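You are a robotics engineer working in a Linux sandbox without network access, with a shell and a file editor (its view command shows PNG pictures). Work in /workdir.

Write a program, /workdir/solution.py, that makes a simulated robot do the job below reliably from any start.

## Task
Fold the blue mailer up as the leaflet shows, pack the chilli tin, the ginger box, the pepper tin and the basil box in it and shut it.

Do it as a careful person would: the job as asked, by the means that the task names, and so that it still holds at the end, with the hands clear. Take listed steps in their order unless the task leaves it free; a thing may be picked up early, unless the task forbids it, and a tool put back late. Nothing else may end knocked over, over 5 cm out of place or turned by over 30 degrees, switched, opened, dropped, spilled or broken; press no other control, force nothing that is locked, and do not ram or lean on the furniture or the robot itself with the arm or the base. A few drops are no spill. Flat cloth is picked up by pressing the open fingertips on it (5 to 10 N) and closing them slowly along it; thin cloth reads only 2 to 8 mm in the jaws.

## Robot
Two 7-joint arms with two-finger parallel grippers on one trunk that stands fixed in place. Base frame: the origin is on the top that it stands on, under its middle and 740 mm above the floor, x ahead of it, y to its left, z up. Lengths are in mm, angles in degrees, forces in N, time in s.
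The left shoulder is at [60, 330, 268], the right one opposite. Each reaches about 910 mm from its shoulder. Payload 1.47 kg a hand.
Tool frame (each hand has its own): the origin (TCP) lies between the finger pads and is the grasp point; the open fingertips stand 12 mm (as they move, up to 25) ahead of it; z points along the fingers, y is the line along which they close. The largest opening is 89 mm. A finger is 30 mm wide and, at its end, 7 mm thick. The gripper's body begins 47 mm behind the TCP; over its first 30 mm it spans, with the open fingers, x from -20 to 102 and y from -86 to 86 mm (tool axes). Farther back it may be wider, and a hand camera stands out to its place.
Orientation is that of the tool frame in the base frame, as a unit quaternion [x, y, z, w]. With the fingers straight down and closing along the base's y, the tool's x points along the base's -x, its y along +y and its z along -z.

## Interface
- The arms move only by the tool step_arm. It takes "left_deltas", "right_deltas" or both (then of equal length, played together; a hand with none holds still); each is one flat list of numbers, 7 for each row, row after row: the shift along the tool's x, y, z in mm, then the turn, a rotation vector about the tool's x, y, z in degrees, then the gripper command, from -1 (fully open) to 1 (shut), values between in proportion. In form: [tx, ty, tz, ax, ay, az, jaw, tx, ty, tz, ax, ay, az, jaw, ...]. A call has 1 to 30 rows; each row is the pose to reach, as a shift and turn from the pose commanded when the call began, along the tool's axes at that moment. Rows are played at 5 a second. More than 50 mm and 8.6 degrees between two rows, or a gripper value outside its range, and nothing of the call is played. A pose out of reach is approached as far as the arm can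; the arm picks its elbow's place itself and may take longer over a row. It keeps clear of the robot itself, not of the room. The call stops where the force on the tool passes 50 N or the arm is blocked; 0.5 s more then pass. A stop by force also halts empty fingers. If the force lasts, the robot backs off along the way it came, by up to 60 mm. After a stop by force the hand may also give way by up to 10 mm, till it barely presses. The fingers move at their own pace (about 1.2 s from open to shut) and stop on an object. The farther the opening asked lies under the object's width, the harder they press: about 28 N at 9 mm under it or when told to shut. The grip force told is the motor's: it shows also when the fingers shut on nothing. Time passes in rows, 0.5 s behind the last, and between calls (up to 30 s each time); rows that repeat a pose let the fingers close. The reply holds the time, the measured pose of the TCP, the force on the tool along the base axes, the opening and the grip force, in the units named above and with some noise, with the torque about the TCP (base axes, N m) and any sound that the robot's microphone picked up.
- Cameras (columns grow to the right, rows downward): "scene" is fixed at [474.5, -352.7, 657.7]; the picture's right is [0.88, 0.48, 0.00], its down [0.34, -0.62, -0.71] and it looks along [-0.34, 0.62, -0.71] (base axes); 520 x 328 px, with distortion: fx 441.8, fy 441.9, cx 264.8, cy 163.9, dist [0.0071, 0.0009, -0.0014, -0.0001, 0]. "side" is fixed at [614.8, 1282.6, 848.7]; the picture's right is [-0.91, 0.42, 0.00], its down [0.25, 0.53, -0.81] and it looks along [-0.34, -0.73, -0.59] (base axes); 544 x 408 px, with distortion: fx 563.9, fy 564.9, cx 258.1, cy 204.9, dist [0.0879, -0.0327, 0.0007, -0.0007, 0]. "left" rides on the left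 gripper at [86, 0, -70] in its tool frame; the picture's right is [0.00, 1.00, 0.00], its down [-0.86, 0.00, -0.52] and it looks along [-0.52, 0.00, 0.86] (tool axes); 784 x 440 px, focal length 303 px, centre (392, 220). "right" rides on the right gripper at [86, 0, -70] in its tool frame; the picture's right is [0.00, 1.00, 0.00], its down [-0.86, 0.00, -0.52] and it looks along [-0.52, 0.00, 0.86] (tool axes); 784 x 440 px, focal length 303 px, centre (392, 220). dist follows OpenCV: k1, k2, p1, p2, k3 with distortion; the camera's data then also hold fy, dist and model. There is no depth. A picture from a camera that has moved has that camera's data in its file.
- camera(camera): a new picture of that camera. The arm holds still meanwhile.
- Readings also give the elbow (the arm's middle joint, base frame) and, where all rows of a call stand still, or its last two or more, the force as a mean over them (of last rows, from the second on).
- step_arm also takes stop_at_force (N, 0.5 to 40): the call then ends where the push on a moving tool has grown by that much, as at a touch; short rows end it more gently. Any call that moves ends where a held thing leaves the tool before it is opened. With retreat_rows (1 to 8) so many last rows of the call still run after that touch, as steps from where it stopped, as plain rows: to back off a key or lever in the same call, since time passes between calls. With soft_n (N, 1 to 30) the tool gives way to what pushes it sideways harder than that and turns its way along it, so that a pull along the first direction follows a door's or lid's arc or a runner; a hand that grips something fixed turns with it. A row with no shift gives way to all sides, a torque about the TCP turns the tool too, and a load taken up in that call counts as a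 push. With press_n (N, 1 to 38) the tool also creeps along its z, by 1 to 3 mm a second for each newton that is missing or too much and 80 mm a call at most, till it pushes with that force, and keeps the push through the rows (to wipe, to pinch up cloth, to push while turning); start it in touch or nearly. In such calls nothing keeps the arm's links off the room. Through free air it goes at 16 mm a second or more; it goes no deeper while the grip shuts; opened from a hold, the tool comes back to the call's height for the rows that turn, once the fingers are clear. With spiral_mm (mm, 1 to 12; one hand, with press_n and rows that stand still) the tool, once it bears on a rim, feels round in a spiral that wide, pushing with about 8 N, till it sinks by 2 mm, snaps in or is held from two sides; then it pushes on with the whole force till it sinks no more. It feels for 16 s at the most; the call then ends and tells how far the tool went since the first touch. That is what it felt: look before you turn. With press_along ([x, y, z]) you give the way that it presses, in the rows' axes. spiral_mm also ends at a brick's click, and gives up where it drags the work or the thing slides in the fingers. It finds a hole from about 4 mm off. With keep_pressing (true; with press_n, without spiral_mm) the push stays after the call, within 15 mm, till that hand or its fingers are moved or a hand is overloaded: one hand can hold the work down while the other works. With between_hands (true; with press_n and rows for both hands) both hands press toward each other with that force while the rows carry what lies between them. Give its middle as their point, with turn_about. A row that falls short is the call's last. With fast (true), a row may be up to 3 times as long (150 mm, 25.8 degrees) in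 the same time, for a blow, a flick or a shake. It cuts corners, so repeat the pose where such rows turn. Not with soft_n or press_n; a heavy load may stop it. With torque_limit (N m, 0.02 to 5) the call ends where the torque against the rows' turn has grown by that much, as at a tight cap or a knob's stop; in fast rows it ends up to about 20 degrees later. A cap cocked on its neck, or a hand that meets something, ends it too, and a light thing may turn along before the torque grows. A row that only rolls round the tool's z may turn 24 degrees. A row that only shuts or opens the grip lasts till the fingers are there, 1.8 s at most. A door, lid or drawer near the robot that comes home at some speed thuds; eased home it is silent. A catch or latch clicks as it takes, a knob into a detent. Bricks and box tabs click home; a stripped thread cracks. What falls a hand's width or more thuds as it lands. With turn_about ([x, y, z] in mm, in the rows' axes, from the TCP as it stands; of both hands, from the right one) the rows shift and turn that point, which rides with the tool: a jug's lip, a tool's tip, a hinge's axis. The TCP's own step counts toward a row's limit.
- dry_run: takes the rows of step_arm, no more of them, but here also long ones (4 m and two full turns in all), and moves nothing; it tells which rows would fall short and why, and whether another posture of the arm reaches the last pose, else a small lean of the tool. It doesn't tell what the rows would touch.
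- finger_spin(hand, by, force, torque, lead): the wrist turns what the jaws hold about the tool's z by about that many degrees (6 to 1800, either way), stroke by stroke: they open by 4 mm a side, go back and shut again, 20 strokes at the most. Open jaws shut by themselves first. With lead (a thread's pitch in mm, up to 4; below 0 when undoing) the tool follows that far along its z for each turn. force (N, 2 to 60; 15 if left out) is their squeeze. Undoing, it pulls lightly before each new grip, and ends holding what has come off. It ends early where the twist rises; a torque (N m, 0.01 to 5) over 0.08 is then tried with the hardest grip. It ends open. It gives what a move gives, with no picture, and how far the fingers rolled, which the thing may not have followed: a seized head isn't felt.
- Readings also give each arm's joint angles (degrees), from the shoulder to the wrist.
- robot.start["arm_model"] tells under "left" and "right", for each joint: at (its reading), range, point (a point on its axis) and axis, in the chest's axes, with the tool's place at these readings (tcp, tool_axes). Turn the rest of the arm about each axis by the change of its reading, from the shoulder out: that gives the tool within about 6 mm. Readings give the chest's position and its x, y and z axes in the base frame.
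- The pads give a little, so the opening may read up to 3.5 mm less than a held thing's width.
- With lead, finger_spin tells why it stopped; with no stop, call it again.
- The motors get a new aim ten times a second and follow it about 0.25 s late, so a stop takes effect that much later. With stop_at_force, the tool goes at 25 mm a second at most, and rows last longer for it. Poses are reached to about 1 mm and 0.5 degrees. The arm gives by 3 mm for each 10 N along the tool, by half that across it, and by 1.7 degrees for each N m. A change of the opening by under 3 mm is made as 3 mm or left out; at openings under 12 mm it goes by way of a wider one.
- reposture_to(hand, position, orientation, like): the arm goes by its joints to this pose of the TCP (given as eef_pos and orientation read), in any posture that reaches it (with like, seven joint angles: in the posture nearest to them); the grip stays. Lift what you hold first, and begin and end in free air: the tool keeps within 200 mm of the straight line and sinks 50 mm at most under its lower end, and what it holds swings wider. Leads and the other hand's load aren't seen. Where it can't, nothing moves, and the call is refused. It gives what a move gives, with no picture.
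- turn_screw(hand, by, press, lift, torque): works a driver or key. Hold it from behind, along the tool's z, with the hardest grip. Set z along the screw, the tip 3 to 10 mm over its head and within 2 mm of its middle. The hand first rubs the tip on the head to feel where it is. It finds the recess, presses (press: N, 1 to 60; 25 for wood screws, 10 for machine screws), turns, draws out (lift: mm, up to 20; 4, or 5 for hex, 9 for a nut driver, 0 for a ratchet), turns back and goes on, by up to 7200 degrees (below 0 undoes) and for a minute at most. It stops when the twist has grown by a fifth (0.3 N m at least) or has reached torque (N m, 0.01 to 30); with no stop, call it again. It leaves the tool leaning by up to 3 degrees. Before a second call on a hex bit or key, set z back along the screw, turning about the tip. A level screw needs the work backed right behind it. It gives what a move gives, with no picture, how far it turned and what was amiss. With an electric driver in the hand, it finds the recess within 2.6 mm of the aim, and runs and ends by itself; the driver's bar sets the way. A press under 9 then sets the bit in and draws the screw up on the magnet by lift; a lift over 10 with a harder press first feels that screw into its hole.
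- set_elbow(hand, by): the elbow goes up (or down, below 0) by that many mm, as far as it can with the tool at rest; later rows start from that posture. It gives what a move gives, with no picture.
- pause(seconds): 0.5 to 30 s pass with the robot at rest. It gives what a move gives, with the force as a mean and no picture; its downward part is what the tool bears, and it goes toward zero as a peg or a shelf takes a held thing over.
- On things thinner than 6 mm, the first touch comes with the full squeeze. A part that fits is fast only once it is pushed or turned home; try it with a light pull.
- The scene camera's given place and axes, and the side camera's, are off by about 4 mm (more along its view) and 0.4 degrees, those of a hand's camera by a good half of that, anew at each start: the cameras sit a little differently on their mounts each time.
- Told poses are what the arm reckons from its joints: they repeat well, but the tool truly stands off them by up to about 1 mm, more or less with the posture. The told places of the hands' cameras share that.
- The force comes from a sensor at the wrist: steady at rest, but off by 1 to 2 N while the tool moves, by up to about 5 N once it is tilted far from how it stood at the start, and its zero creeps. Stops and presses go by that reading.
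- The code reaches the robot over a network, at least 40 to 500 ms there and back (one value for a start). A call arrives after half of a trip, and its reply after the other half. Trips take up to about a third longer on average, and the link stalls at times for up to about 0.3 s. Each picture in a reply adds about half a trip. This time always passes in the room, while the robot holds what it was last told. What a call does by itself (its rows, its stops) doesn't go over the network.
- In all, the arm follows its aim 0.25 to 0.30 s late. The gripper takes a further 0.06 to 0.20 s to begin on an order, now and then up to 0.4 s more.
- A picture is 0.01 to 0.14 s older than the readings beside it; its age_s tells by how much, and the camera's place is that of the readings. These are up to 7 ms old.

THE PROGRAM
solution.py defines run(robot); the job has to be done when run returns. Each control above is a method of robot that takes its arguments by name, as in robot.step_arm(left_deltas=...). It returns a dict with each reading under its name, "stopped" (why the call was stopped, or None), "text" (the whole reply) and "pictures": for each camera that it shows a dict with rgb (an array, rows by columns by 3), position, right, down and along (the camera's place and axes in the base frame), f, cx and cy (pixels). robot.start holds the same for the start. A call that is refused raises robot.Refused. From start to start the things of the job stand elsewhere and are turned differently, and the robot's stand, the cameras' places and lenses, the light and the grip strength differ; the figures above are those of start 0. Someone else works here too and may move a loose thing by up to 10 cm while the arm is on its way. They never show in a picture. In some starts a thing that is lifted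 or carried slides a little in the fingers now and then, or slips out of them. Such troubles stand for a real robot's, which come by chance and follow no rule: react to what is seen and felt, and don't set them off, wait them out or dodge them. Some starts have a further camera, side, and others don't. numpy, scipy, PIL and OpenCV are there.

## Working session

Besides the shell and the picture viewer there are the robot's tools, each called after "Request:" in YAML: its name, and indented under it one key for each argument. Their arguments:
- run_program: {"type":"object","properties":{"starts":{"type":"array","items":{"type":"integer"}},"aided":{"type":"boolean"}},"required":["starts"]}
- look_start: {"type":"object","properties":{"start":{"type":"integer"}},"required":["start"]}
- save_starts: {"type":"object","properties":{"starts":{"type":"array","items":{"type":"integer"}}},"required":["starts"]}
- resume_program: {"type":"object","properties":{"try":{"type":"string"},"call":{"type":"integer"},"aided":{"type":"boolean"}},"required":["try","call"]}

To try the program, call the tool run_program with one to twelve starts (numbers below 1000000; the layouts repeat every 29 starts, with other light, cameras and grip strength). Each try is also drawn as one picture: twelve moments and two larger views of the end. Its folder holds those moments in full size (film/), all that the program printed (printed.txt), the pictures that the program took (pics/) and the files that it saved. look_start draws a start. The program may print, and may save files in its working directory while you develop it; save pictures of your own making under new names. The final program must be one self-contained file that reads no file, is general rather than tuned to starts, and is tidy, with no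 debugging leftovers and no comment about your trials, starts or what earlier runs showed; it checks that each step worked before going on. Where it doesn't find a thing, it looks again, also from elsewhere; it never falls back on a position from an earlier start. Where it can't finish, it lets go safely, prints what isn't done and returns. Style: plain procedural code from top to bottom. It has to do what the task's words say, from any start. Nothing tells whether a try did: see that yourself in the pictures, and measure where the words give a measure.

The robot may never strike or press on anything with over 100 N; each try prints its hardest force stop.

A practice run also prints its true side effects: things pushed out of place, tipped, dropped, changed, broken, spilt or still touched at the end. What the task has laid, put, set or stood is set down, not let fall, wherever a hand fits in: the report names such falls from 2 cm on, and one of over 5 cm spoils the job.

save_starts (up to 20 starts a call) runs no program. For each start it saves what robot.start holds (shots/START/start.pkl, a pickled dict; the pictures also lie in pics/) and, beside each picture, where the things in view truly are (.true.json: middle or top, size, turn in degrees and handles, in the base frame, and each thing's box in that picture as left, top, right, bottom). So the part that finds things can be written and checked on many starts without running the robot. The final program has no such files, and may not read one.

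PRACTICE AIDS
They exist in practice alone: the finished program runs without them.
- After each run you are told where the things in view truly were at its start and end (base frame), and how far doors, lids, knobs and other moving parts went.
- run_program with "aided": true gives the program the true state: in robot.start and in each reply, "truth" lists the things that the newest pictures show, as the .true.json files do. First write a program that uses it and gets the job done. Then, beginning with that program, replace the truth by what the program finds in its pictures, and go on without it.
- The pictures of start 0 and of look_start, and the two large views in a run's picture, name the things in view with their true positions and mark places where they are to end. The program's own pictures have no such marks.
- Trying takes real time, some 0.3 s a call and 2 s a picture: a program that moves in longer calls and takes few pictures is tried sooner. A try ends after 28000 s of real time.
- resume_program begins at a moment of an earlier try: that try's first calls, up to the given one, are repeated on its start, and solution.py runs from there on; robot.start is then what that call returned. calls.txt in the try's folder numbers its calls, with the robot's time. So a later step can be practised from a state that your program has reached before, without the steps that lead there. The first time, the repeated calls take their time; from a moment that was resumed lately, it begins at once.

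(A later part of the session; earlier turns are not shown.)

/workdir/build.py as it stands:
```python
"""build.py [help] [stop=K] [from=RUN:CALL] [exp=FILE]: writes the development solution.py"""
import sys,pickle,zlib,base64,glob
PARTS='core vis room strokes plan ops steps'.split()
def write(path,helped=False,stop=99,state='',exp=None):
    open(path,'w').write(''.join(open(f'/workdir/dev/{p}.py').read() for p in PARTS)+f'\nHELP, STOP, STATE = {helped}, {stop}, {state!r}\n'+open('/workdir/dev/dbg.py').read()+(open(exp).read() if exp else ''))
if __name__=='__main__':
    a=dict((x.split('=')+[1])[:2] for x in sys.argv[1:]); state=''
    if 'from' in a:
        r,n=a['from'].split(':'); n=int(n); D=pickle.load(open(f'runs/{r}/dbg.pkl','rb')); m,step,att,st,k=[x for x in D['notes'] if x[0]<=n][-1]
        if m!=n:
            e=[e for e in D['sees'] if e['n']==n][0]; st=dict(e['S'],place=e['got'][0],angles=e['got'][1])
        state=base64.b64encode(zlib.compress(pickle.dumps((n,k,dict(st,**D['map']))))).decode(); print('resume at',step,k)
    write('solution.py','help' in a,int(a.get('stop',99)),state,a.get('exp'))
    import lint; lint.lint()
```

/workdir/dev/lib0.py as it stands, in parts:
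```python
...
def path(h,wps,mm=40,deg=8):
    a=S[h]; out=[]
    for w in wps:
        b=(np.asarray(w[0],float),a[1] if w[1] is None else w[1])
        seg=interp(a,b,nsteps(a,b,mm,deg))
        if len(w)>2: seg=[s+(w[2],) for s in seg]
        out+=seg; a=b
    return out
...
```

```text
truly, parts that move: blue mailer left front ear turns from 90 (shut) to 0 (open) degrees: -0 at the start, -13.9 to 150.4 on the way, 89.6 at the end; blue mailer front wall turns from 90 (shut) to 0 (open) degrees: 0 at the start, 0 to 141.5 on the way, 89.4 at the end; blue mailer left outer wall turns from 90 (shut) to 0 (open) degrees: 0 at the start, -0.6 to 90.4 on the way, 89.6 at the end; blue mailer right front ear turns from 90 (shut) to 0 (open) degrees: -0 at the start, -13.9 to 148 on the way, 89.6 at the end; blue mailer left wall top turns from 90 (shut) to 0 (open) degrees: 0 at the start, 0 to 80.7 on the way, 80.7 at the end; blue mailer left inner wall turns from 90 (shut) to 0 (open) degrees: 0 at the start, 0 to 109.5 on the way, 98.6 at the end; blue mailer right outer wall turns from 90 (shut) to 0 (open) degrees: 0 at the start, 0 to 90.5 on the way, 89.6 at the end; blue mailer right wall top turns from 90 (shut) to 0 (open) degrees: 0 at the start, -0.3 to 91.7 on the way, 91.6 at the end

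start 861970: the program ran to its end; ended at 892 s after 641 calls; force stops 0; side effects: none; picture: runs/084_start861970/film.png
truly, at the start (base frame, mm): blue mailer middle [258.0, 160.0, 2.0], turned 91.0 degrees; chilli tin middle [232.0, 536.0, 15.0], turned 63.0 degrees; blue mailer inside top [254.0, 160.0, 3.0], turned 91.0 degrees; ginger box middle [161.0, 572.0, 15.0], turned 63.0 degrees; pepper tin middle [89.0, 608.0, 15.0], turned 63.0 degrees; basil box middle [18.0, 644.0, 15.0], turned 63.0 degrees; blue mailer left front ear middle [351.0, 33.0, 2.0], turned to -0.0 degrees (shut 90.0, open 0.0); blue mailer front wall middle [351.0, 161.0, 2.0], turned to 0.0 degrees (shut 90.0, open 0.0); green napkin middle [203.0, 836.0, 18.0], its own corners [[233.0, 820.0, 1.0], [243.0, 941.0, 10.0], [107.0, 831.0, 51.0], [133.0, 759.0, 1.0]], 30% lying open; blue mailer left outer wall middle [260.0, 25.0, 2.0], turned to 0.0 degrees (shut 90.0, open 0.0); white parts tray middle [125.0, 590.0, 6.0], turned 63.0 degrees; blue checked towel middle [-77.0, 843.0, 16.0], its own corners [[58.0, 832.0, 1.0], [13.0, 906.0, 5.0], [-216.0, 831.0, 3.0], [-114.0, 706.0, 1.0]], 30% lying open; blue mailer left wall top middle [260.0, -10.0, 2.0], turned to 0.0 degrees (shut 90.0, open 0.0); blue mailer right front ear middle [349.0, 288.0, 2.0], turned to -0.0 degrees (shut 90.0, open 0.0); blue mailer left inner wall middle [260.0, -44.0, 2.0], turned to 0.0 degrees (shut 90.0, open 0.0); blue mailer right outer wall middle [257.0, 295.0, 2.0], turned to 0.0 degrees (shut 90.0, open 0.0)
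truly, at the end (base frame, mm): blue mailer left wall top middle [327.0, 143.0, 65.0], turned to 80.2 degrees (shut 90.0, open 0.0); blue mailer right wall top middle [337.0, -57.0, 64.0], turned to 94.1 degrees (shut 90.0, open 0.0); blue mailer lid middle [333.0, 43.0, 62.0], turned to 91.1 degrees (shut 90.0, open 0.0); blue mailer left lid wing middle [328.0, 135.0, 39.0], turned to 89.1 degrees (shut 90.0, open 0.0); blue mailer right lid wing middle [337.0, -50.0, 39.0], turned to 88.0 degrees (shut 90.0, open 0.0); blue mailer left inner wall middle [327.0, 139.0, 35.0], turned to 99.0 degrees (shut 90.0, open 0.0); blue mailer right outer wall middle [337.0, -60.0, 33.0], turned to 89.6 degrees (shut 90.0, open 0.0); blue mailer left outer wall middle [327.0, 147.0, 33.0], turned to 89.6 degrees (shut 90.0, open 0.0); blue mailer right inner wall middle [337.0, -54.0, 33.0], turned to 86.3 degrees (shut 90.0, open 0.0); blue mailer back wall middle [393.0, 46.0, 33.0], turned to 91.1 degrees (shut 90.0, open 0.0); blue mailer tuck flap middle [273.0, 40.0, 32.0], turned to 88.4 degrees (shut 90.0, open 0.0); blue mailer front wall middle [270.0, 40.0, 33.0], turned to 89.3 degrees (shut 90.0, open 0.0)
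truly, parts that move: blue mailer left front ear turns from 90 (shut) to 0 (open) degrees: -0 at the start, -11.7 to 148.6 on the way, 89.6 at the end; blue mailer front wall turns from 90 (shut) to 0 (open) degrees: 0 at the start, 0 to 140.5 on the way, 89.3 at the end; blue mailer left outer wall turns from 90 (shut) to 0 (open) degrees: 0 at the start, -0.3 to 90.4 on the way, 89.6 at the end; blue mailer left wall top turns from 90 (shut) to 0 (open) degrees: 0 at the start, 0 to 80.2 on the way, 80.2 at the end; blue mailer right front ear turns from 90 (shut) to 0 (open) degrees: -0 at the start, -11.7 to 150.4 on the way, 89.5 at the end; blue mailer left inner wall turns from 90 (shut) to 0 (open) degrees: 0 at the start, 0 to 108.1 on the way, 99 at the end; blue mailer right outer wall turns from 90 (shut) to 0 (open) degrees: 0 at the start, -0.5 to 90.5 on the way, 89.6 at the end; blue mailer left back ear turns from 90 (shut) to 0 (open) degrees: 0 at the start, -1.1 to 143.8 on the way, 89.6 at the end

start 333828: the program ran to its end; ended at 1013 s after 693 calls; force stops 0; side effects: none; picture: runs/084_start333828/film.png
truly, at the start (base frame, mm): blue mailer middle [193.0, 136.0, 2.0], turned 118.0 degrees; chilli tin middle [242.0, 630.0, 15.0], turned 95.0 degrees; blue mailer inside top [189.0, 134.0, 3.0], turned 118.0 degrees; ginger box middle [162.0, 623.0, 15.0], turned 95.0 degrees; pepper tin middle [82.0, 617.0, 15.0], turned 95.0 degrees; basil box middle [3.0, 610.0, 15.0], turned 95.0 degrees; white parts tray middle [122.0, 620.0, 6.0], turned 95.0 degrees; green napkin middle [203.0, 836.0, 18.0], its own corners [[233.0, 820.0, 1.0], [243.0, 941.0, 10.0], [107.0, 831.0, 51.0], [133.0, 759.0, 1.0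]], 30% lying open; blue checked towel middle [-76.0, 843.0, 16.0], its own corners [[58.0, 832.0, 1.0], [13.0, 906.0, 5.0], [-216.0, 831.0, 3.0], [-114.0, 706.0, 1.0]], 30% lying open; blue mailer left front ear middle [334.0, 66.0, 2.0], turned to -0.0 degrees (shut 90.0, open 0.0); blue mailer left outer wall middle [256.0, 17.0, 2.0], turned to 0.0 degrees (shut 90.0, open 0.0); blue mailer left wall top middle [272.0, -14.0, 2.0], turned to 0.0 degrees (shut 90.0, open 0.0); blue mailer left inner wall middle [289.0, -44.0, 2.0], turned to 0.0 degrees (shut 90.0, open 0.0); blue mailer front wall middle [275.0, 179.0, 2.0], turned to 0.0 degrees (shut 90.0, open 0.0); blue mailer left back ear middle [172.0, -20.0, 2.0], turned to 0.0 degrees (shut 90.0, open 0.0); blue mailer back wall middle [111.0, 92.0, 2.0], turned to -0.0 degrees (shut 90.0, open 0.0)
truly, at the end (base frame, mm): blue mailer left wall top middle [334.0, 146.0, 65.0], turned to 84.5 degrees (shut 90.0, open 0.0); blue mailer right wall top middle [344.0, -54.0, 64.0], turned to 94.1 degrees (shut 90.0, open 0.0); blue mailer lid middle [340.0, 46.0, 62.0], turned to 91.3 degrees (shut 90.0, open 0.0); blue mailer left lid wing middle [335.0, 138.0, 39.0], turned to 89.1 degrees (shut 90.0, open 0.0); blue mailer right lid wing middle [344.0, -47.0, 39.0], turned to 87.9 degrees (shut 90.0, open 0.0); blue mailer left inner wall middle [334.0, 142.0, 34.0], turned to 94.8 degrees (shut 90.0, open 0.0); blue mailer right outer wall middle [344.0, -58.0, 33.0], turned to 89.6 degrees (shut 90.0, open 0.0); blue mailer left outer wall middle [334.0, 149.0, 33.0], turned to 89.6 degrees (shut 90.0, open 0.0); blue mailer right inner wall middle [344.0, -51.0, 33.0], turned to 86.3 degrees (shut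 90.0, open 0.0); blue mailer back wall middle [400.0, 49.0, 33.0], turned to 90.9 degrees (shut 90.0, open 0.0); blue mailer tuck flap middle [280.0, 43.0, 32.0], turned to 88.3 degrees (shut 90.0, open 0.0); blue mailer front wall middle [277.0, 43.0, 33.0], turned to 89.4 degrees (shut 90.0, open 0.0)
truly, parts that move: blue mailer left front ear turns from 90 (shut) to 0 (open) degrees: -0 at the start, -15.8 to 147.7 on the way, 89.5 at the end; blue mailer left outer wall turns from 90 (shut) to 0 (open) degrees: 0 at the start, 0 to 90.5 on the way, 89.6 at the end; blue mailer left wall top turns from 90 (shut) to 0 (open) degrees: 0 at the start, -0.1 to 85.1 on the way, 84.5 at the end; blue mailer left inner wall turns from 90 (shut) to 0 (open) degrees: 0 at the start, 0 to 125.1 on the way, 94.8 at the end; blue mailer front wall turns from 90 (shut) to 0 (open) degrees: 0 at the start, 0 to 142.1 on the way, 89.4 at the end; blue mailer left back ear turns from 90 (shut) to 0 (open) degrees: 0 at the start, -1 to 145.6 on the way, 89.6 at the end; blue mailer back wall turns from 90 (shut) to 0 (open) degrees: -0 at the start, -0 to 92.1 on the way, 90.9 at the end; blue mailer right front ear turns from 90 (shut) to 0 (open) degrees: -0 at the start, -15.8 to 150.8 on the way, 89.5 at the end
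pack: stopped in row 3 (left hand): the held thing left the tool; the commanded pose is now the measured one

start 603026: the program ran to its end; ended at 1147 s after 725 calls; force stops 0; side effects: none; picture: runs/084_start603026/film.png
truly, at the start (base frame, mm): blue mailer middle [214.0, 170.0, 2.0], turned 56.0 degrees; chilli tin middle [342.0, 600.0, 15.0], turned 97.0 degrees; blue mailer inside top [211.0, 172.0, 3.0], turned 56.0 degrees; ginger box middle [262.0, 590.0, 15.0], turned 97.0 degrees; pepper tin middle [183.0, 580.0, 15.0], turned 97.0 degrees; basil box middle [103.0, 570.0, 15.0], turned 97.0 degrees; blue mailer front wall middle [291.0, 119.0, 2.0], turned to 0.0 degrees (shut 90.0, open 0.0); blue mailer left front ear middle [220.0, 13.0, 2.0], turned to -0.0 degrees (shut 90.0, open 0.0); green napkin middle [203.0, 836.0, 18.0], its own corners [[233.0, 820.0, 1.0], [243.0, 941.0, 10.0], [107.0, 831.0, 51.0], [133.0, 759.0, 1.0]], 30% lying open; blue mailer right front ear middle [361.0, 226.0, 2.0], turned to -0.0 degrees (shut 90.0, open 0.0); blue checked towel middle [-76.0, 843.0, 16.0], its own corners [[58.0, 832.0, 1.0], [13.0, 906.0, 5.0], [-216.0, 831.0, 3.0], [-114.0, 706.0, 1.0]], 30% lying open; white parts tray middle [223.0, 585.0, 6.0], turned 97.0 degrees; blue mailer left outer wall middle [139.0, 58.0, 2.0], turned to 0.0 degrees (shut 90.0, open 0.0); blue mailer right outer wall middle [289.0, 283.0, 2.0], turned to 0.0 degrees (shut 90.0, open 0.0); blue mailer left wall top middle [120.0, 29.0, 2.0], turned to 0.0 degrees (shut 90.0, open 0.0); blue mailer right wall top middle [308.0, 312.0, 2.0], turned to 0.0 degrees (shut 90.0, open 0.0)
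truly, at the end (base frame, mm): blue mailer left wall top middle [326.0, 118.0, 65.0], turned to 81.4 degrees (shut 90.0, open 0.0); blue mailer right wall top middle [319.0, -83.0, 64.0], turned to 93.6 degrees (shut 90.0, open 0.0); blue mailer left lid wing middle [326.0, 110.0, 39.0], turned to 89.1 degrees (shut 90.0, open 0.0); blue mailer lid middle [323.0, 18.0, 62.0], turned to 91.3 degrees (shut 90.0, open 0.0); blue mailer right lid wing middle [320.0, -75.0, 39.0], turned to 88.1 degrees (shut 90.0, open 0.0); blue mailer left inner wall middle [325.0, 114.0, 35.0], turned to 97.9 degrees (shut 90.0, open 0.0); blue mailer left outer wall middle [326.0, 121.0, 33.0], turned to 89.6 degrees (shut 90.0, open 0.0); blue mailer right outer wall middle [319.0, -86.0, 33.0], turned to 89.6 degrees (shut 90.0, open 0.0); blue mailer right inner wall middle [319.0, -79.0, 33.0], turned to 86.6 degrees (shut 90.0, open 0.0); blue mailer back wall middle [383.0, 16.0, 33.0], turned to 90.9 degrees (shut 90.0, open 0.0); blue mailer tuck flap middle [264.0, 19.0, 32.0], turned to 88.3 degrees (shut 90.0, open 0.0); blue mailer front wall middle [261.0, 20.0, 33.0], turned to 89.4 degrees (shut 90.0, open 0.0)
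truly, parts that move: blue mailer front wall turns from 90 (shut) to 0 (open) degrees: 0 at the start, 0 to 141.5 on the way, 89.4 at the end; blue mailer left front ear turns from 90 (shut) to 0 (open) degrees: -0 at the start, -13.9 to 152.5 on the way, 89.6 at the end; blue mailer right front ear turns from 90 (shut) to 0 (open) degrees: -0 at the start, -13.9 to 152.5 on the way, 89.5 at the end; blue mailer left outer wall turns from 90 (shut) to 0 (open) degrees: 0 at the start, 0 to 90.4 on the way, 89.6 at the end; blue mailer right outer wall turns from 90 (shut) to 0 (open) degrees: 0 at the start, 0 to 90.4 on the way, 89.6 at the end; blue mailer left wall top turns from 90 (shut) to 0 (open) degrees: 0 at the start, 0 to 81.4 on the way, 81.4 at the end; blue mailer right wall top turns from 90 (shut) to 0 (open) degrees: 0 at the start, -0.3 to 93.6 on the way, 93.6 at the end; blue mailer right inner wall turns from 90 (shut) to 0 (open) degrees: 0 at the start, 0 to 112 on the way, 86.6 at the end
```

```bash
cd /workdir && ls runs/084_start333828 runs/084_start333828/film; ls runs/084_start333828/pics | tail -40 | tr '\n' ' '; tail -3 runs/084_start333828/calls.txt; grep -n "left the tool\|thud" runs/084_*/calls.txt | cut -c1-200
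```

```text
runs/084_start333828:
calls.txt
film
film.png
pics
printed.txt
solution.py

runs/084_start333828/film:
00_0s.png
01_106s.png
02_226s.png
03_339s.png
04_452s.png
05_551s.png
06_733s.png
07_844s.png
08_892s.png
09_923s.png
10_966s.png
11_1013s.png
682_scene.json 682_scene.png 683_right.json 683_right.png 684_left.json 684_left.png 685_side.json 685_side.png 692_scene.json 692_scene.png 693_right.json 693_right.png 694_left.json 694_left.png 695_side.json 695_side.png 700_scene.json 700_scene.png 701_right.json 701_right.png 702_left.json 702_left.png 703_side.json 703_side.png 709_scene.json 709_scene.png 710_right.json 710_right.png 711_left.json 711_left.png 712_side.json 712_side.png 720_scene.json 720_scene.png 721_right.json 721_right.png 722_left.json 722_left.png 723_side.json 723_side.png 691 1012.9 s camera
692 1013.1 s camera
693 1013.3 s camera
```

View /workdir/runs/084_start333828/film.png

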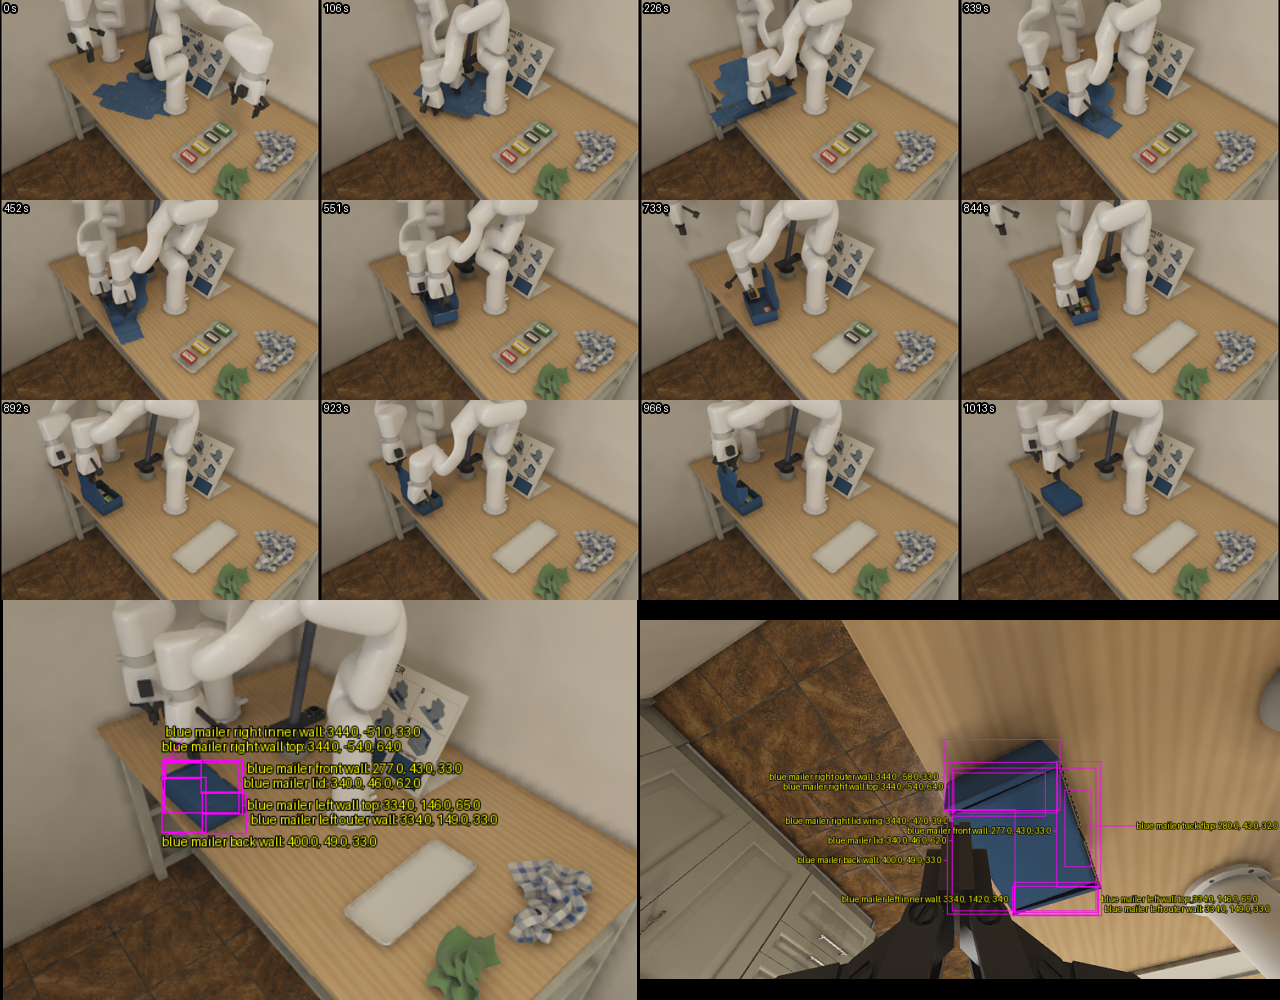

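```bash
cd /workdir && cat > inside.py <<'E'
import glob,sys,os,cv2,numpy as np
T=[]
for d in sorted(glob.glob('runs/%s_*'%sys.argv[1])):
    P=sorted((int(os.path.basename(p).split('_')[0]),p) for p in glob.glob(d+'/pics/*.png'))
    N={n for n,p in P}
    lone=[p for n,p in P if n-1 not in N and ('left' in p or 'right' in p)]
    if not lone: continue
    im=cv2.imread(lone[-1])[40:440,170:610]; im=np.clip(im*1.5,0,255).astype(np.uint8)
    cv2.putText(im,d.split('start')[1]+' '+os.path.basename(lone[-1]),(5,18),0,0.55,(0,255,255),2); T.append(im)
while len(T)%4: T.append(T[0]*0)
cv2.imwrite('/tmp/m.png',np.vstack([np.hstack(T[i:i+4]) for i in range(0,len(T),4)]))
E
python inside.py 084
```

```text
(no output)
```

View /tmp/m.png

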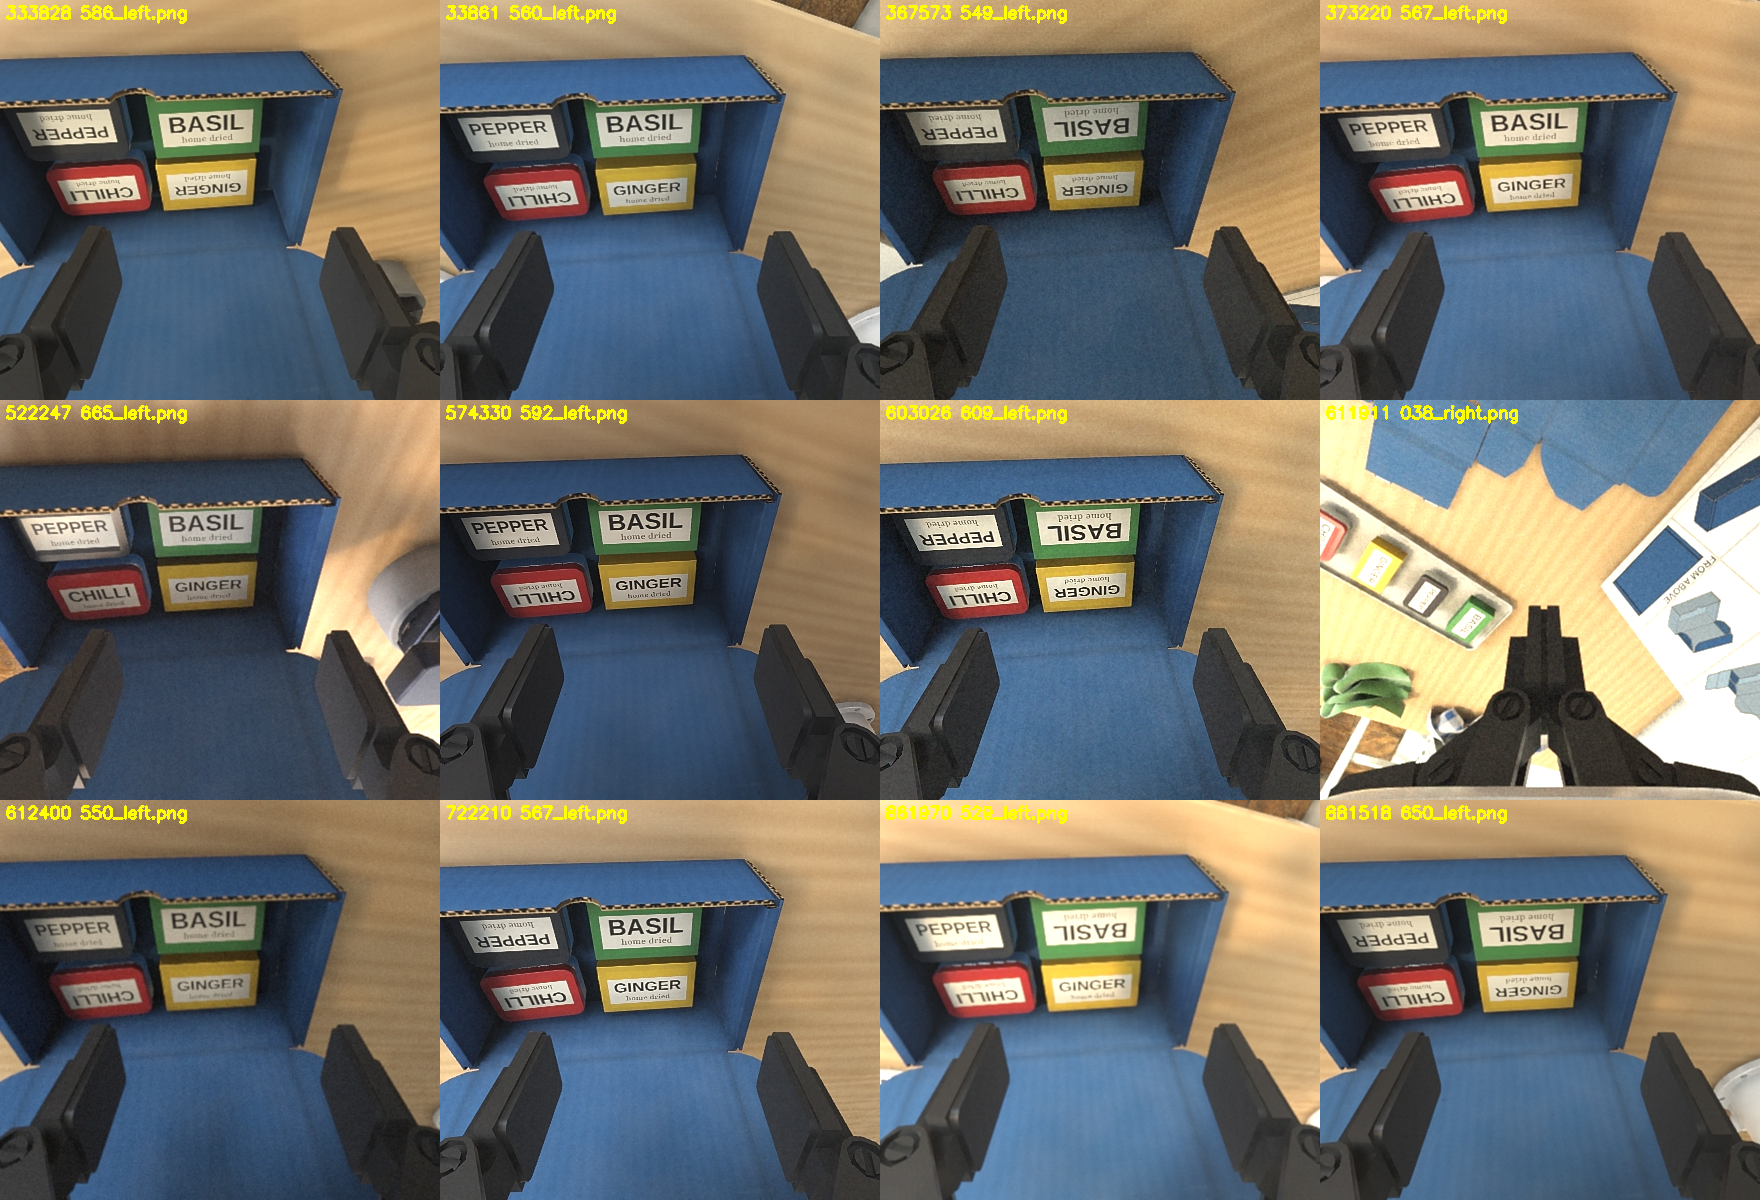

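View /workdir/runs/084_start611911/film.png

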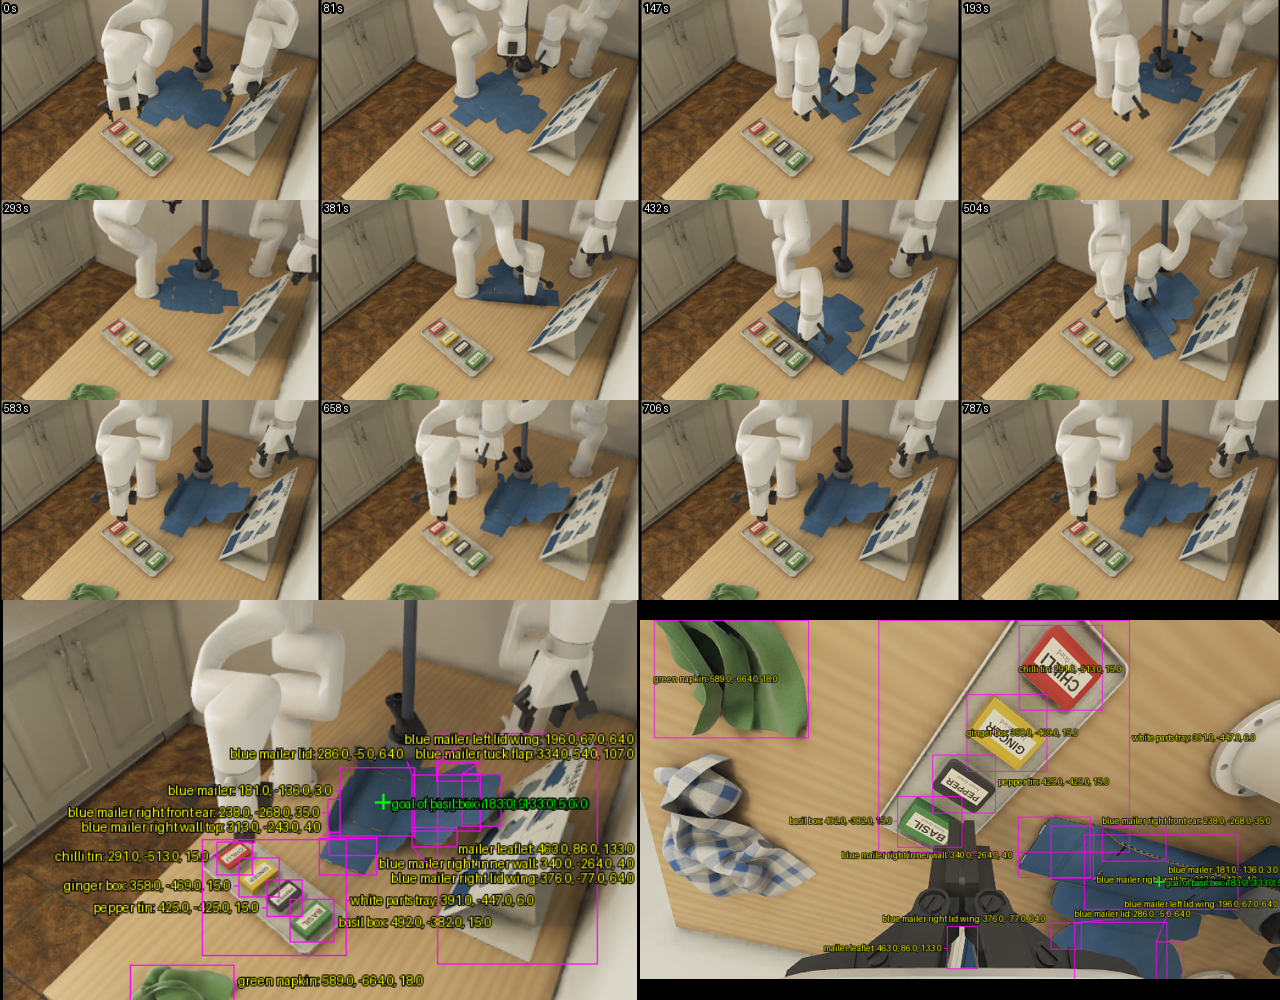

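```bash
cd /workdir && export OMP_NUM_THREADS=1 OPENBLAS_NUM_THREADS=1 && python build.py stop=5 && sed -n 1,200p dev/ops.py
```

```text
lint ok; unused: ['peek']


# ---------------------------------------------------------------- travelling

DETOURS = (80, 125, 170, 230, 295, 345), (0, 90, -90, -170, -350), (0, 20, -20, 45, -45), (0, 0, 90, -90, -200), (0, 0, 45, -45, 90, -90)


def may_tip():
    """Whether the mailer lies loose with its back wall so little raised that it can tip over onto that."""
    return bool(6 < S['angles']['back'] < 45) and not any(S['hold'].values())


def mailer_balls(places=None):
    states = [S['angles']] + [dict(S['angles'], floor=S['angles']['back'])] * may_tip()
    points = points_at(S['place'][None] if places is None else places, np.vstack([mailer_points(state) for state in states])).reshape(-1, 3)
    return np.float32(np.c_[points, np.full(len(points), 8.0)])


def arm_balls(hand, poses):
    return arm_room(hand, *stacked(poses))[0].reshape(-1, 4)


def path_rooms(hand, poses):
    """For each of some poses, the room that a hand's arm has: in itself, beside the other arm, beside the mailer and over it."""
    balls, room, _ = arm_room(hand, *stacked(poses))
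    if S['hold'][hand] == 'spice':
        balls[:, :2, 3] += 15
        room = np.minimum(room, np.maximum(mapped('table', balls[:, 0]) / 8 - 5, -5))
    other, mailer = arm_balls(OTHER[hand], [S['aim'][OTHER[hand]]]), mailer_balls()
    return np.stack([room + 20, gap(balls, other), gap(balls[:, 2:-6], mailer) + 10, gap(balls[:, :2], mailer) + 8], 1)


def way_by(hand, ends, detours, tight):
    """A way from over one pose to over another: its spare room, its stops and its toll.

    Each end has a detour: the height to rise to, and the change of radius, bearing, height and roll from there.
    """
    above, over = (at_height(pose, max(detour[0], pose[0][2])) for pose, detour in zip(ends, detours))
    away = [np.clip(polar(hand, pose) + np.insert(detour[1:], 3, [0, 0]), [245, -180, -190, -9, -9, -175], [800, 180, 120, 9, 9, 175])
            for pose, detour in zip((above, over), detours) if detour[1:].any()]
    stops = [above] + [from_polar(hand, q, over[2]) for q in away] + [over]
    poses = [shifted(p, 0, max(above[2], over[2])) for first, last in zip(stops, stops[1:]) for p in arc(hand, first, last, 30)]
    apart = np.array([[distance(at_height(pose, 0), at_height(other, 0)) for other in ends] for pose in poses])
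    rooms = (path_rooms(hand, poses) - np.minimum((tight + apart[..., None] / 8).min(1), 20)).min(1)
    return rooms.min(), stops, np.sum(1 + np.exp(-rooms / 5))


def route(hand, start, end, trials=0):
    """The lowest clear way round the shoulder from over one pose to over another: its spare room and its stops.

    If no plain way is clear, the best one is varied in some trials.
    """
    tight, best = path_rooms(hand, [start, end]) + [-3, -3, -3, 99], None
    plain = [(height, out, aside, 0, 0) for height in DETOURS[0] for out in DETOURS[1] for aside in DETOURS[2]]
    for detour in sorted(plain, key=lambda d: d[0] + abs(d[1]) + 4 * abs(d[2]) + 100 * any(d[1:])):
        way = way_by(hand, (start, end), np.array([detour] * 2), tight)
        if best is None or way[0] > min(best[0] + 3, -3):
            best, detours = way, np.array([detour] * 2)
        if best[0] >= -3:
            break
    dice = np.random.default_rng(0)
    for _ in range(trials if best[0] < -6 else 0):
        varied = np.where(dice.random((2, 5)) < 0.25, np.transpose([dice.choice(values, 2) for values in DETOURS]), detours)
        way = way_by(hand, (start, end), varied, tight)
        if way[2] < best[2]:
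            best, detours = way, varied
    return best[:2]


def swing(hand, pose):
    """Go to a raised pose by the joints, which brings the elbow straight up again. Tells whether it went."""
    try:
        S['reply'] = S['robot'].reposture_to(hand=hand, position=pose[0].tolist(), like=posture(hand, *pose[:2])[2].tolist(),
                                             orientation=Rotation.from_matrix(pose[1]).as_quat().tolist())
    except S['robot'].Refused as refusal:
        print('   refused', hand, refusal, polar(hand, pose), S['reply'][hand + '_joint angles'])  # DEV
        return False
    S['aim'][hand] = (measured(hand) if S['reply']['stopped'] else pose)[:2] + S['aim'][hand][2:]
    require(not (S['reply']['stopped'] and S['hold'][hand]), S['reply']['stopped'])
    return not S['reply']['stopped']


def lag(hand):
    return distance(measured(hand), S['aim'][hand])


def check_arrival(hand, slack):
    """Where an arm has not followed its aim, the next attempt is to be made with more room."""
    if lag(hand) > slack or abs(S['reply'][hand + '_joint angles'][2]) > 75:
        S['ample'] += 8
        raise Failed('the %s arm fell short' % hand)


def hurry(hand, poses):
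    stopped = move(hand, poses) if S['hold'][hand] else move(hand, poses, 140, 25, fast=True)
    require(not stopped, stopped)


def convey(hand, poses):
    """Carry a spice gently through some raised poses, so that it isn't flung if it slips. The elbow is set right on the spot."""
    for k in range(0, len(poses), 2):
        stopped = move(hand, poses[k:k + 2], 30)
        require(not stopped, stopped)
        if abs(S['reply'][hand + '_joint angles'][2]) > 12 or lag(hand) > 8:
            swing(hand, S['aim'][hand])


def go(hand, pose, again=True):
    """Take a hand over everything to a pose of the base frame."""
    resync(hand)
    start = S['aim'][hand]
    if distance(start, pose) < 22:
        hurry(hand, [pose])
        return
    room, stops = route(hand, start, pose, 600)
    if room < -3 or len(stops) > 2: print('   route', hand, round(room), *[p[0] for p in stops])  # DEV
    require(room > -40, 'the %s arm has no clear way' % hand)
    up = between(start, stops[0], 90, 8) + stops[:1] if stops[0][0][2] > start[0][2] + 1 else []
    change = abs(polar(hand, pose) - polar(hand, start))
    if S['hold'][hand] == 'spice':
        hurry(hand, up[:-1])
        convey(hand, [p for first, last in zip(stops, stops[1:]) for p in arc(hand, first, last, 80)])
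        up, stops = [], stops[-1:]
    elif abs(S['reply'][hand + '_joint angles'][2]) + change[1] / 2 + change[5] / 4 > 30:
        hurry(hand, up[:-1])
        up = []
        while len(stops) > 1 and swing(hand, stops[1]):
            stops = stops[1:]
    across = [p for first, last in zip(stops, stops[1:]) for p in arc(hand, first, last, 80)]
    hurry(hand, up + across + across[-1:] + between(stops[-1], pose, 60, 8))
    if lag(hand) > 12 and again and abs(S['reply'][hand + '_joint angles'][2]) < 15:
        go(hand, pose, False)
    elif lag(hand) > 12:
        # From now on the spot that the wrist could not get to counts as slightly too tight.
        S['stand'][hand] = np.vstack([S['stand'][hand], np.r_[posture(hand, *pose[:2])[1], -55]])
    check_arrival(hand, 12)


def watch(hand, avoid):
    """Take a free hand to a spot on its own side that is clear of some balls and from which its camera sees the mailer.

    Tells whether it had a clear way to one.
    """
    middle, start, shoulder = to_world(S['place'], [0, 30, 0]), S['aim'][hand], S['shoulder'][hand]
    poses = []
    for radius in (230, 300, 380, 470):
        for bearing in range(-84, 85, 12):
            facing = wrap(heading(shoulder + turn(UP, bearing) @ [radius, 0, 0] - middle) - bearing)
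            past_fingers = np.clip(wrap(facing + np.array([-50, 50])), -150, 150)
            roll = past_fingers[abs(past_fingers - polar(hand, start)[5]).argmin()]
            poses += [from_polar(hand, [radius, bearing, z - shoulder[2], 0, 0, roll], start[2]) for z in (220, 345)]
    balls, room, roll = arm_room(hand, *stacked(poses))
    things = np.vstack([avoid, mailer_balls(), arm_balls(OTHER[hand], [shifted(S['aim'][OTHER[hand]], z * UP) for z in (0, 100, 200)])])
    room, spots = np.minimum(room + 30, [gap(arm, things) for arm in balls]), stacked(poses)[0]
    cost = (20 * np.maximum(55 - room, 0) + 0.6 * np.linalg.norm(spots - start[0], axis=1)
            + 3 * np.maximum(110 - spots[:, 1] * np.sign(shoulder[1]), 0)
            + np.maximum(np.linalg.norm(spots - middle, axis=1), 330) + 0.5 * abs(roll - S['reply'][hand + '_joint angles'][6]))
    for k, trials in zip(np.argsort(cost)[[0, 1, 2, 3, 5, 8, 12, 17, 0, 2, 8]], [0] * 8 + [600] * 3):
        if route(hand, start, poses[k], trials)[0] >= (-15 if trials else -6):
            go(hand, poses[k])
            return True
    return False


def make_way(hand, avoid):
    """Clear a free hand from some balls; where the other hand hems it in, that one draws back first."""
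    if S['hold'][hand] or S['waiting'] == hand or gap(arm_balls(hand, [S['aim'][hand]]), avoid) > 30 or watch(hand, avoid):
        return
    print('   hemmed', hand)  # DEV
    require(not S['hold'][OTHER[hand]], 'the %s arm is hemmed in' % hand)
    home = from_polar(hand, [330, 0, 0, 0, 0, 0], 0.0)
    watch(OTHER[hand], arm_balls(hand, arc(hand, at_height(S['aim'][hand], home[0][2]), home, 60)))
    watch(hand, avoid)


def travel(hand, pose):
    """Go to a pose of the base frame; the other hand makes way unless it holds something."""
    start = S['aim'][hand]
    room, stops = route(hand, start, pose)
    if room < -3 or len(stops) > 2 or path_rooms(hand, [pose])[0, 1] < 15:
        height = max(170, start[0][2], pose[0][2])
        make_way(OTHER[hand], arm_balls(hand, arc(hand, at_height(start, height), at_height(pose, height), 60) + [pose]))
    if S['waiting'] == hand:
        S['waiting'] = None
    go(hand, pose)


def rise(hand, height):
    resync(hand)
    if S['aim'][hand][0][2] < height - 1:
        hurry(hand, between(S['aim'][hand], at_height(S['aim'][hand], height), 90, 8))


def set_jaw(hand, jaw):
    """Open or shut empty fingers and wait for them."""
    for _ in range(3):
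        if abs(measured(hand)[2] - jaw) > 3:
            move(hand, [shifted(S['aim'][hand], 0, jaw)])
    S['aim'][hand] = shifted(S['aim'][hand], 0, jaw)
```

Request:
run_program:
  starts: [611911]
  aided: true

```text
start 611911: the program ran to its end; ended at 871 s after 509 calls; force stops 0; side effects: none; picture: runs/085_start611911/film.png
truly, at the start (base frame, mm): blue mailer middle [111.0, -209.0, 2.0], turned -46.0 degrees; chilli tin middle [291.0, -513.0, 15.0], turned -57.0 degrees; blue mailer inside top [114.0, -206.0, 3.0], turned -46.0 degrees; ginger box middle [358.0, -469.0, 15.0], turned -57.0 degrees; pepper tin middle [425.0, -425.0, 15.0], turned -57.0 degrees; basil box middle [492.0, -382.0, 15.0], turned -57.0 degrees; mailer leaflet middle [442.0, 63.0, 133.0], turned -52.0 degrees; white parts tray middle [391.0, -447.0, 6.0], turned -57.0 degrees; blue mailer tuck flap middle [307.0, -20.0, 2.0], turned to -0.0 degrees (shut 90.0, open 0.0); blue mailer right lid wing middle [324.0, -163.0, 2.0], turned to 0.0 degrees (shut 90.0, open 0.0); blue mailer right inner wall middle [253.0, -356.0, 2.0], turned to 0.0 degrees (shut 90.0, open 0.0); blue mailer lid middle [244.0, -81.0, 2.0], turned to -0.0 degrees (shut 90.0, open 0.0); green napkin middle [589.0, -664.0, 18.0], its own corners [[556.0, -674.0, 1.0], [635.0, -767.0, 10.0], [653.0, -592.0, 51.0], [585.0, -560.0, 1.0]], 30% lying open; blue mailer right wall top middle [229.0, -331.0, 2.0], turned to 0.0 degrees (shut 90.0, open 0.0); blue mailer right back ear middle [265.0, -237.0, 2.0], turned to 0.0 degrees (shut 90.0, open 0.0); blue mailer right outer wall middle [205.0, -306.0, 2.0], turned to 0.0 degrees (shut 90.0, open 0.0)
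truly, at the end (base frame, mm): blue mailer middle [181.0, -128.0, 3.0], turned -39.0 degrees; chilli tin middle [291.0, -513.0, 15.0], turned -57.0 degrees; blue mailer inside top [183.0, -125.0, 4.0], turned -39.0 degrees; ginger box middle [358.0, -469.0, 15.0], turned -57.0 degrees; pepper tin middle [425.0, -425.0, 15.0], turned -57.0 degrees; basil box middle [492.0, -382.0, 15.0], turned -57.0 degrees; blue mailer left front ear middle [35.0, -126.0, 30.0], turned to -57.3 degrees (shut 90.0, open 0.0); blue mailer front wall middle [139.0, -180.0, 35.0], turned to 79.2 degrees (shut 90.0, open 0.0); blue mailer left outer wall middle [75.0, -44.0, 3.0], turned to 0.2 degrees (shut 90.0, open 0.0); blue mailer left wall top middle [48.0, -22.0, 3.0], turned to -0.1 degrees (shut 90.0, open 0.0); blue mailer left inner wall middle [21.0, -1.0, 3.0], turned to -0.2 degrees (shut 90.0, open 0.0); blue mailer left back ear middle [136.0, 20.0, 17.0], turned to 0.1 degrees (shut 90.0, open 0.0); blue mailer back wall middle [236.0, -59.0, 18.0], turned to 32.2 degrees (shut 90.0, open 0.0); blue mailer right front ear middle [238.0, -260.0, 34.0], turned to -0.7 degrees (shut 90.0, open 0.0); blue mailer left lid wing middle [195.0, 75.0, 65.0], turned to 0.3 degrees (shut 90.0, open 0.0); blue mailer lid middle [285.0, 3.0, 64.0], turned to -0.7 degrees (shut 90.0, open 0.0)
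truly, parts that move: blue mailer tuck flap turns from 90 (shut) to 0 (open) degrees: -0 at the start, -0 to -0 on the way, -0 at the end; blue mailer right lid wing turns from 90 (shut) to 0 (open) degrees: 0 at the start, 0 to 0.3 on the way, 0.3 at the end; blue mailer right inner wall turns from 90 (shut) to 0 (open) degrees: 0 at the start, -1.6 to 0 on the way, -0.2 at the end; blue mailer lid turns from 90 (shut) to 0 (open) degrees: -0 at the start, -0.7 to 0.6 on the way, -0.7 at the end; blue mailer right wall top turns from 90 (shut) to 0 (open) degrees: 0 at the start, -1.9 to 0 on the way, -0.1 at the end; blue mailer right back ear turns from 90 (shut) to 0 (open) degrees: 0 at the start, 0 to 0.4 on the way, 0.3 at the end; blue mailer right outer wall turns from 90 (shut) to 0 (open) degrees: 0 at the start, -0.3 to 0.6 on the way, 0.2 at the end; blue mailer left lid wing turns from 90 (shut) to 0 (open) degrees: 0 at the start, 0 to 0.4 on the way, 0.3 at the end
```

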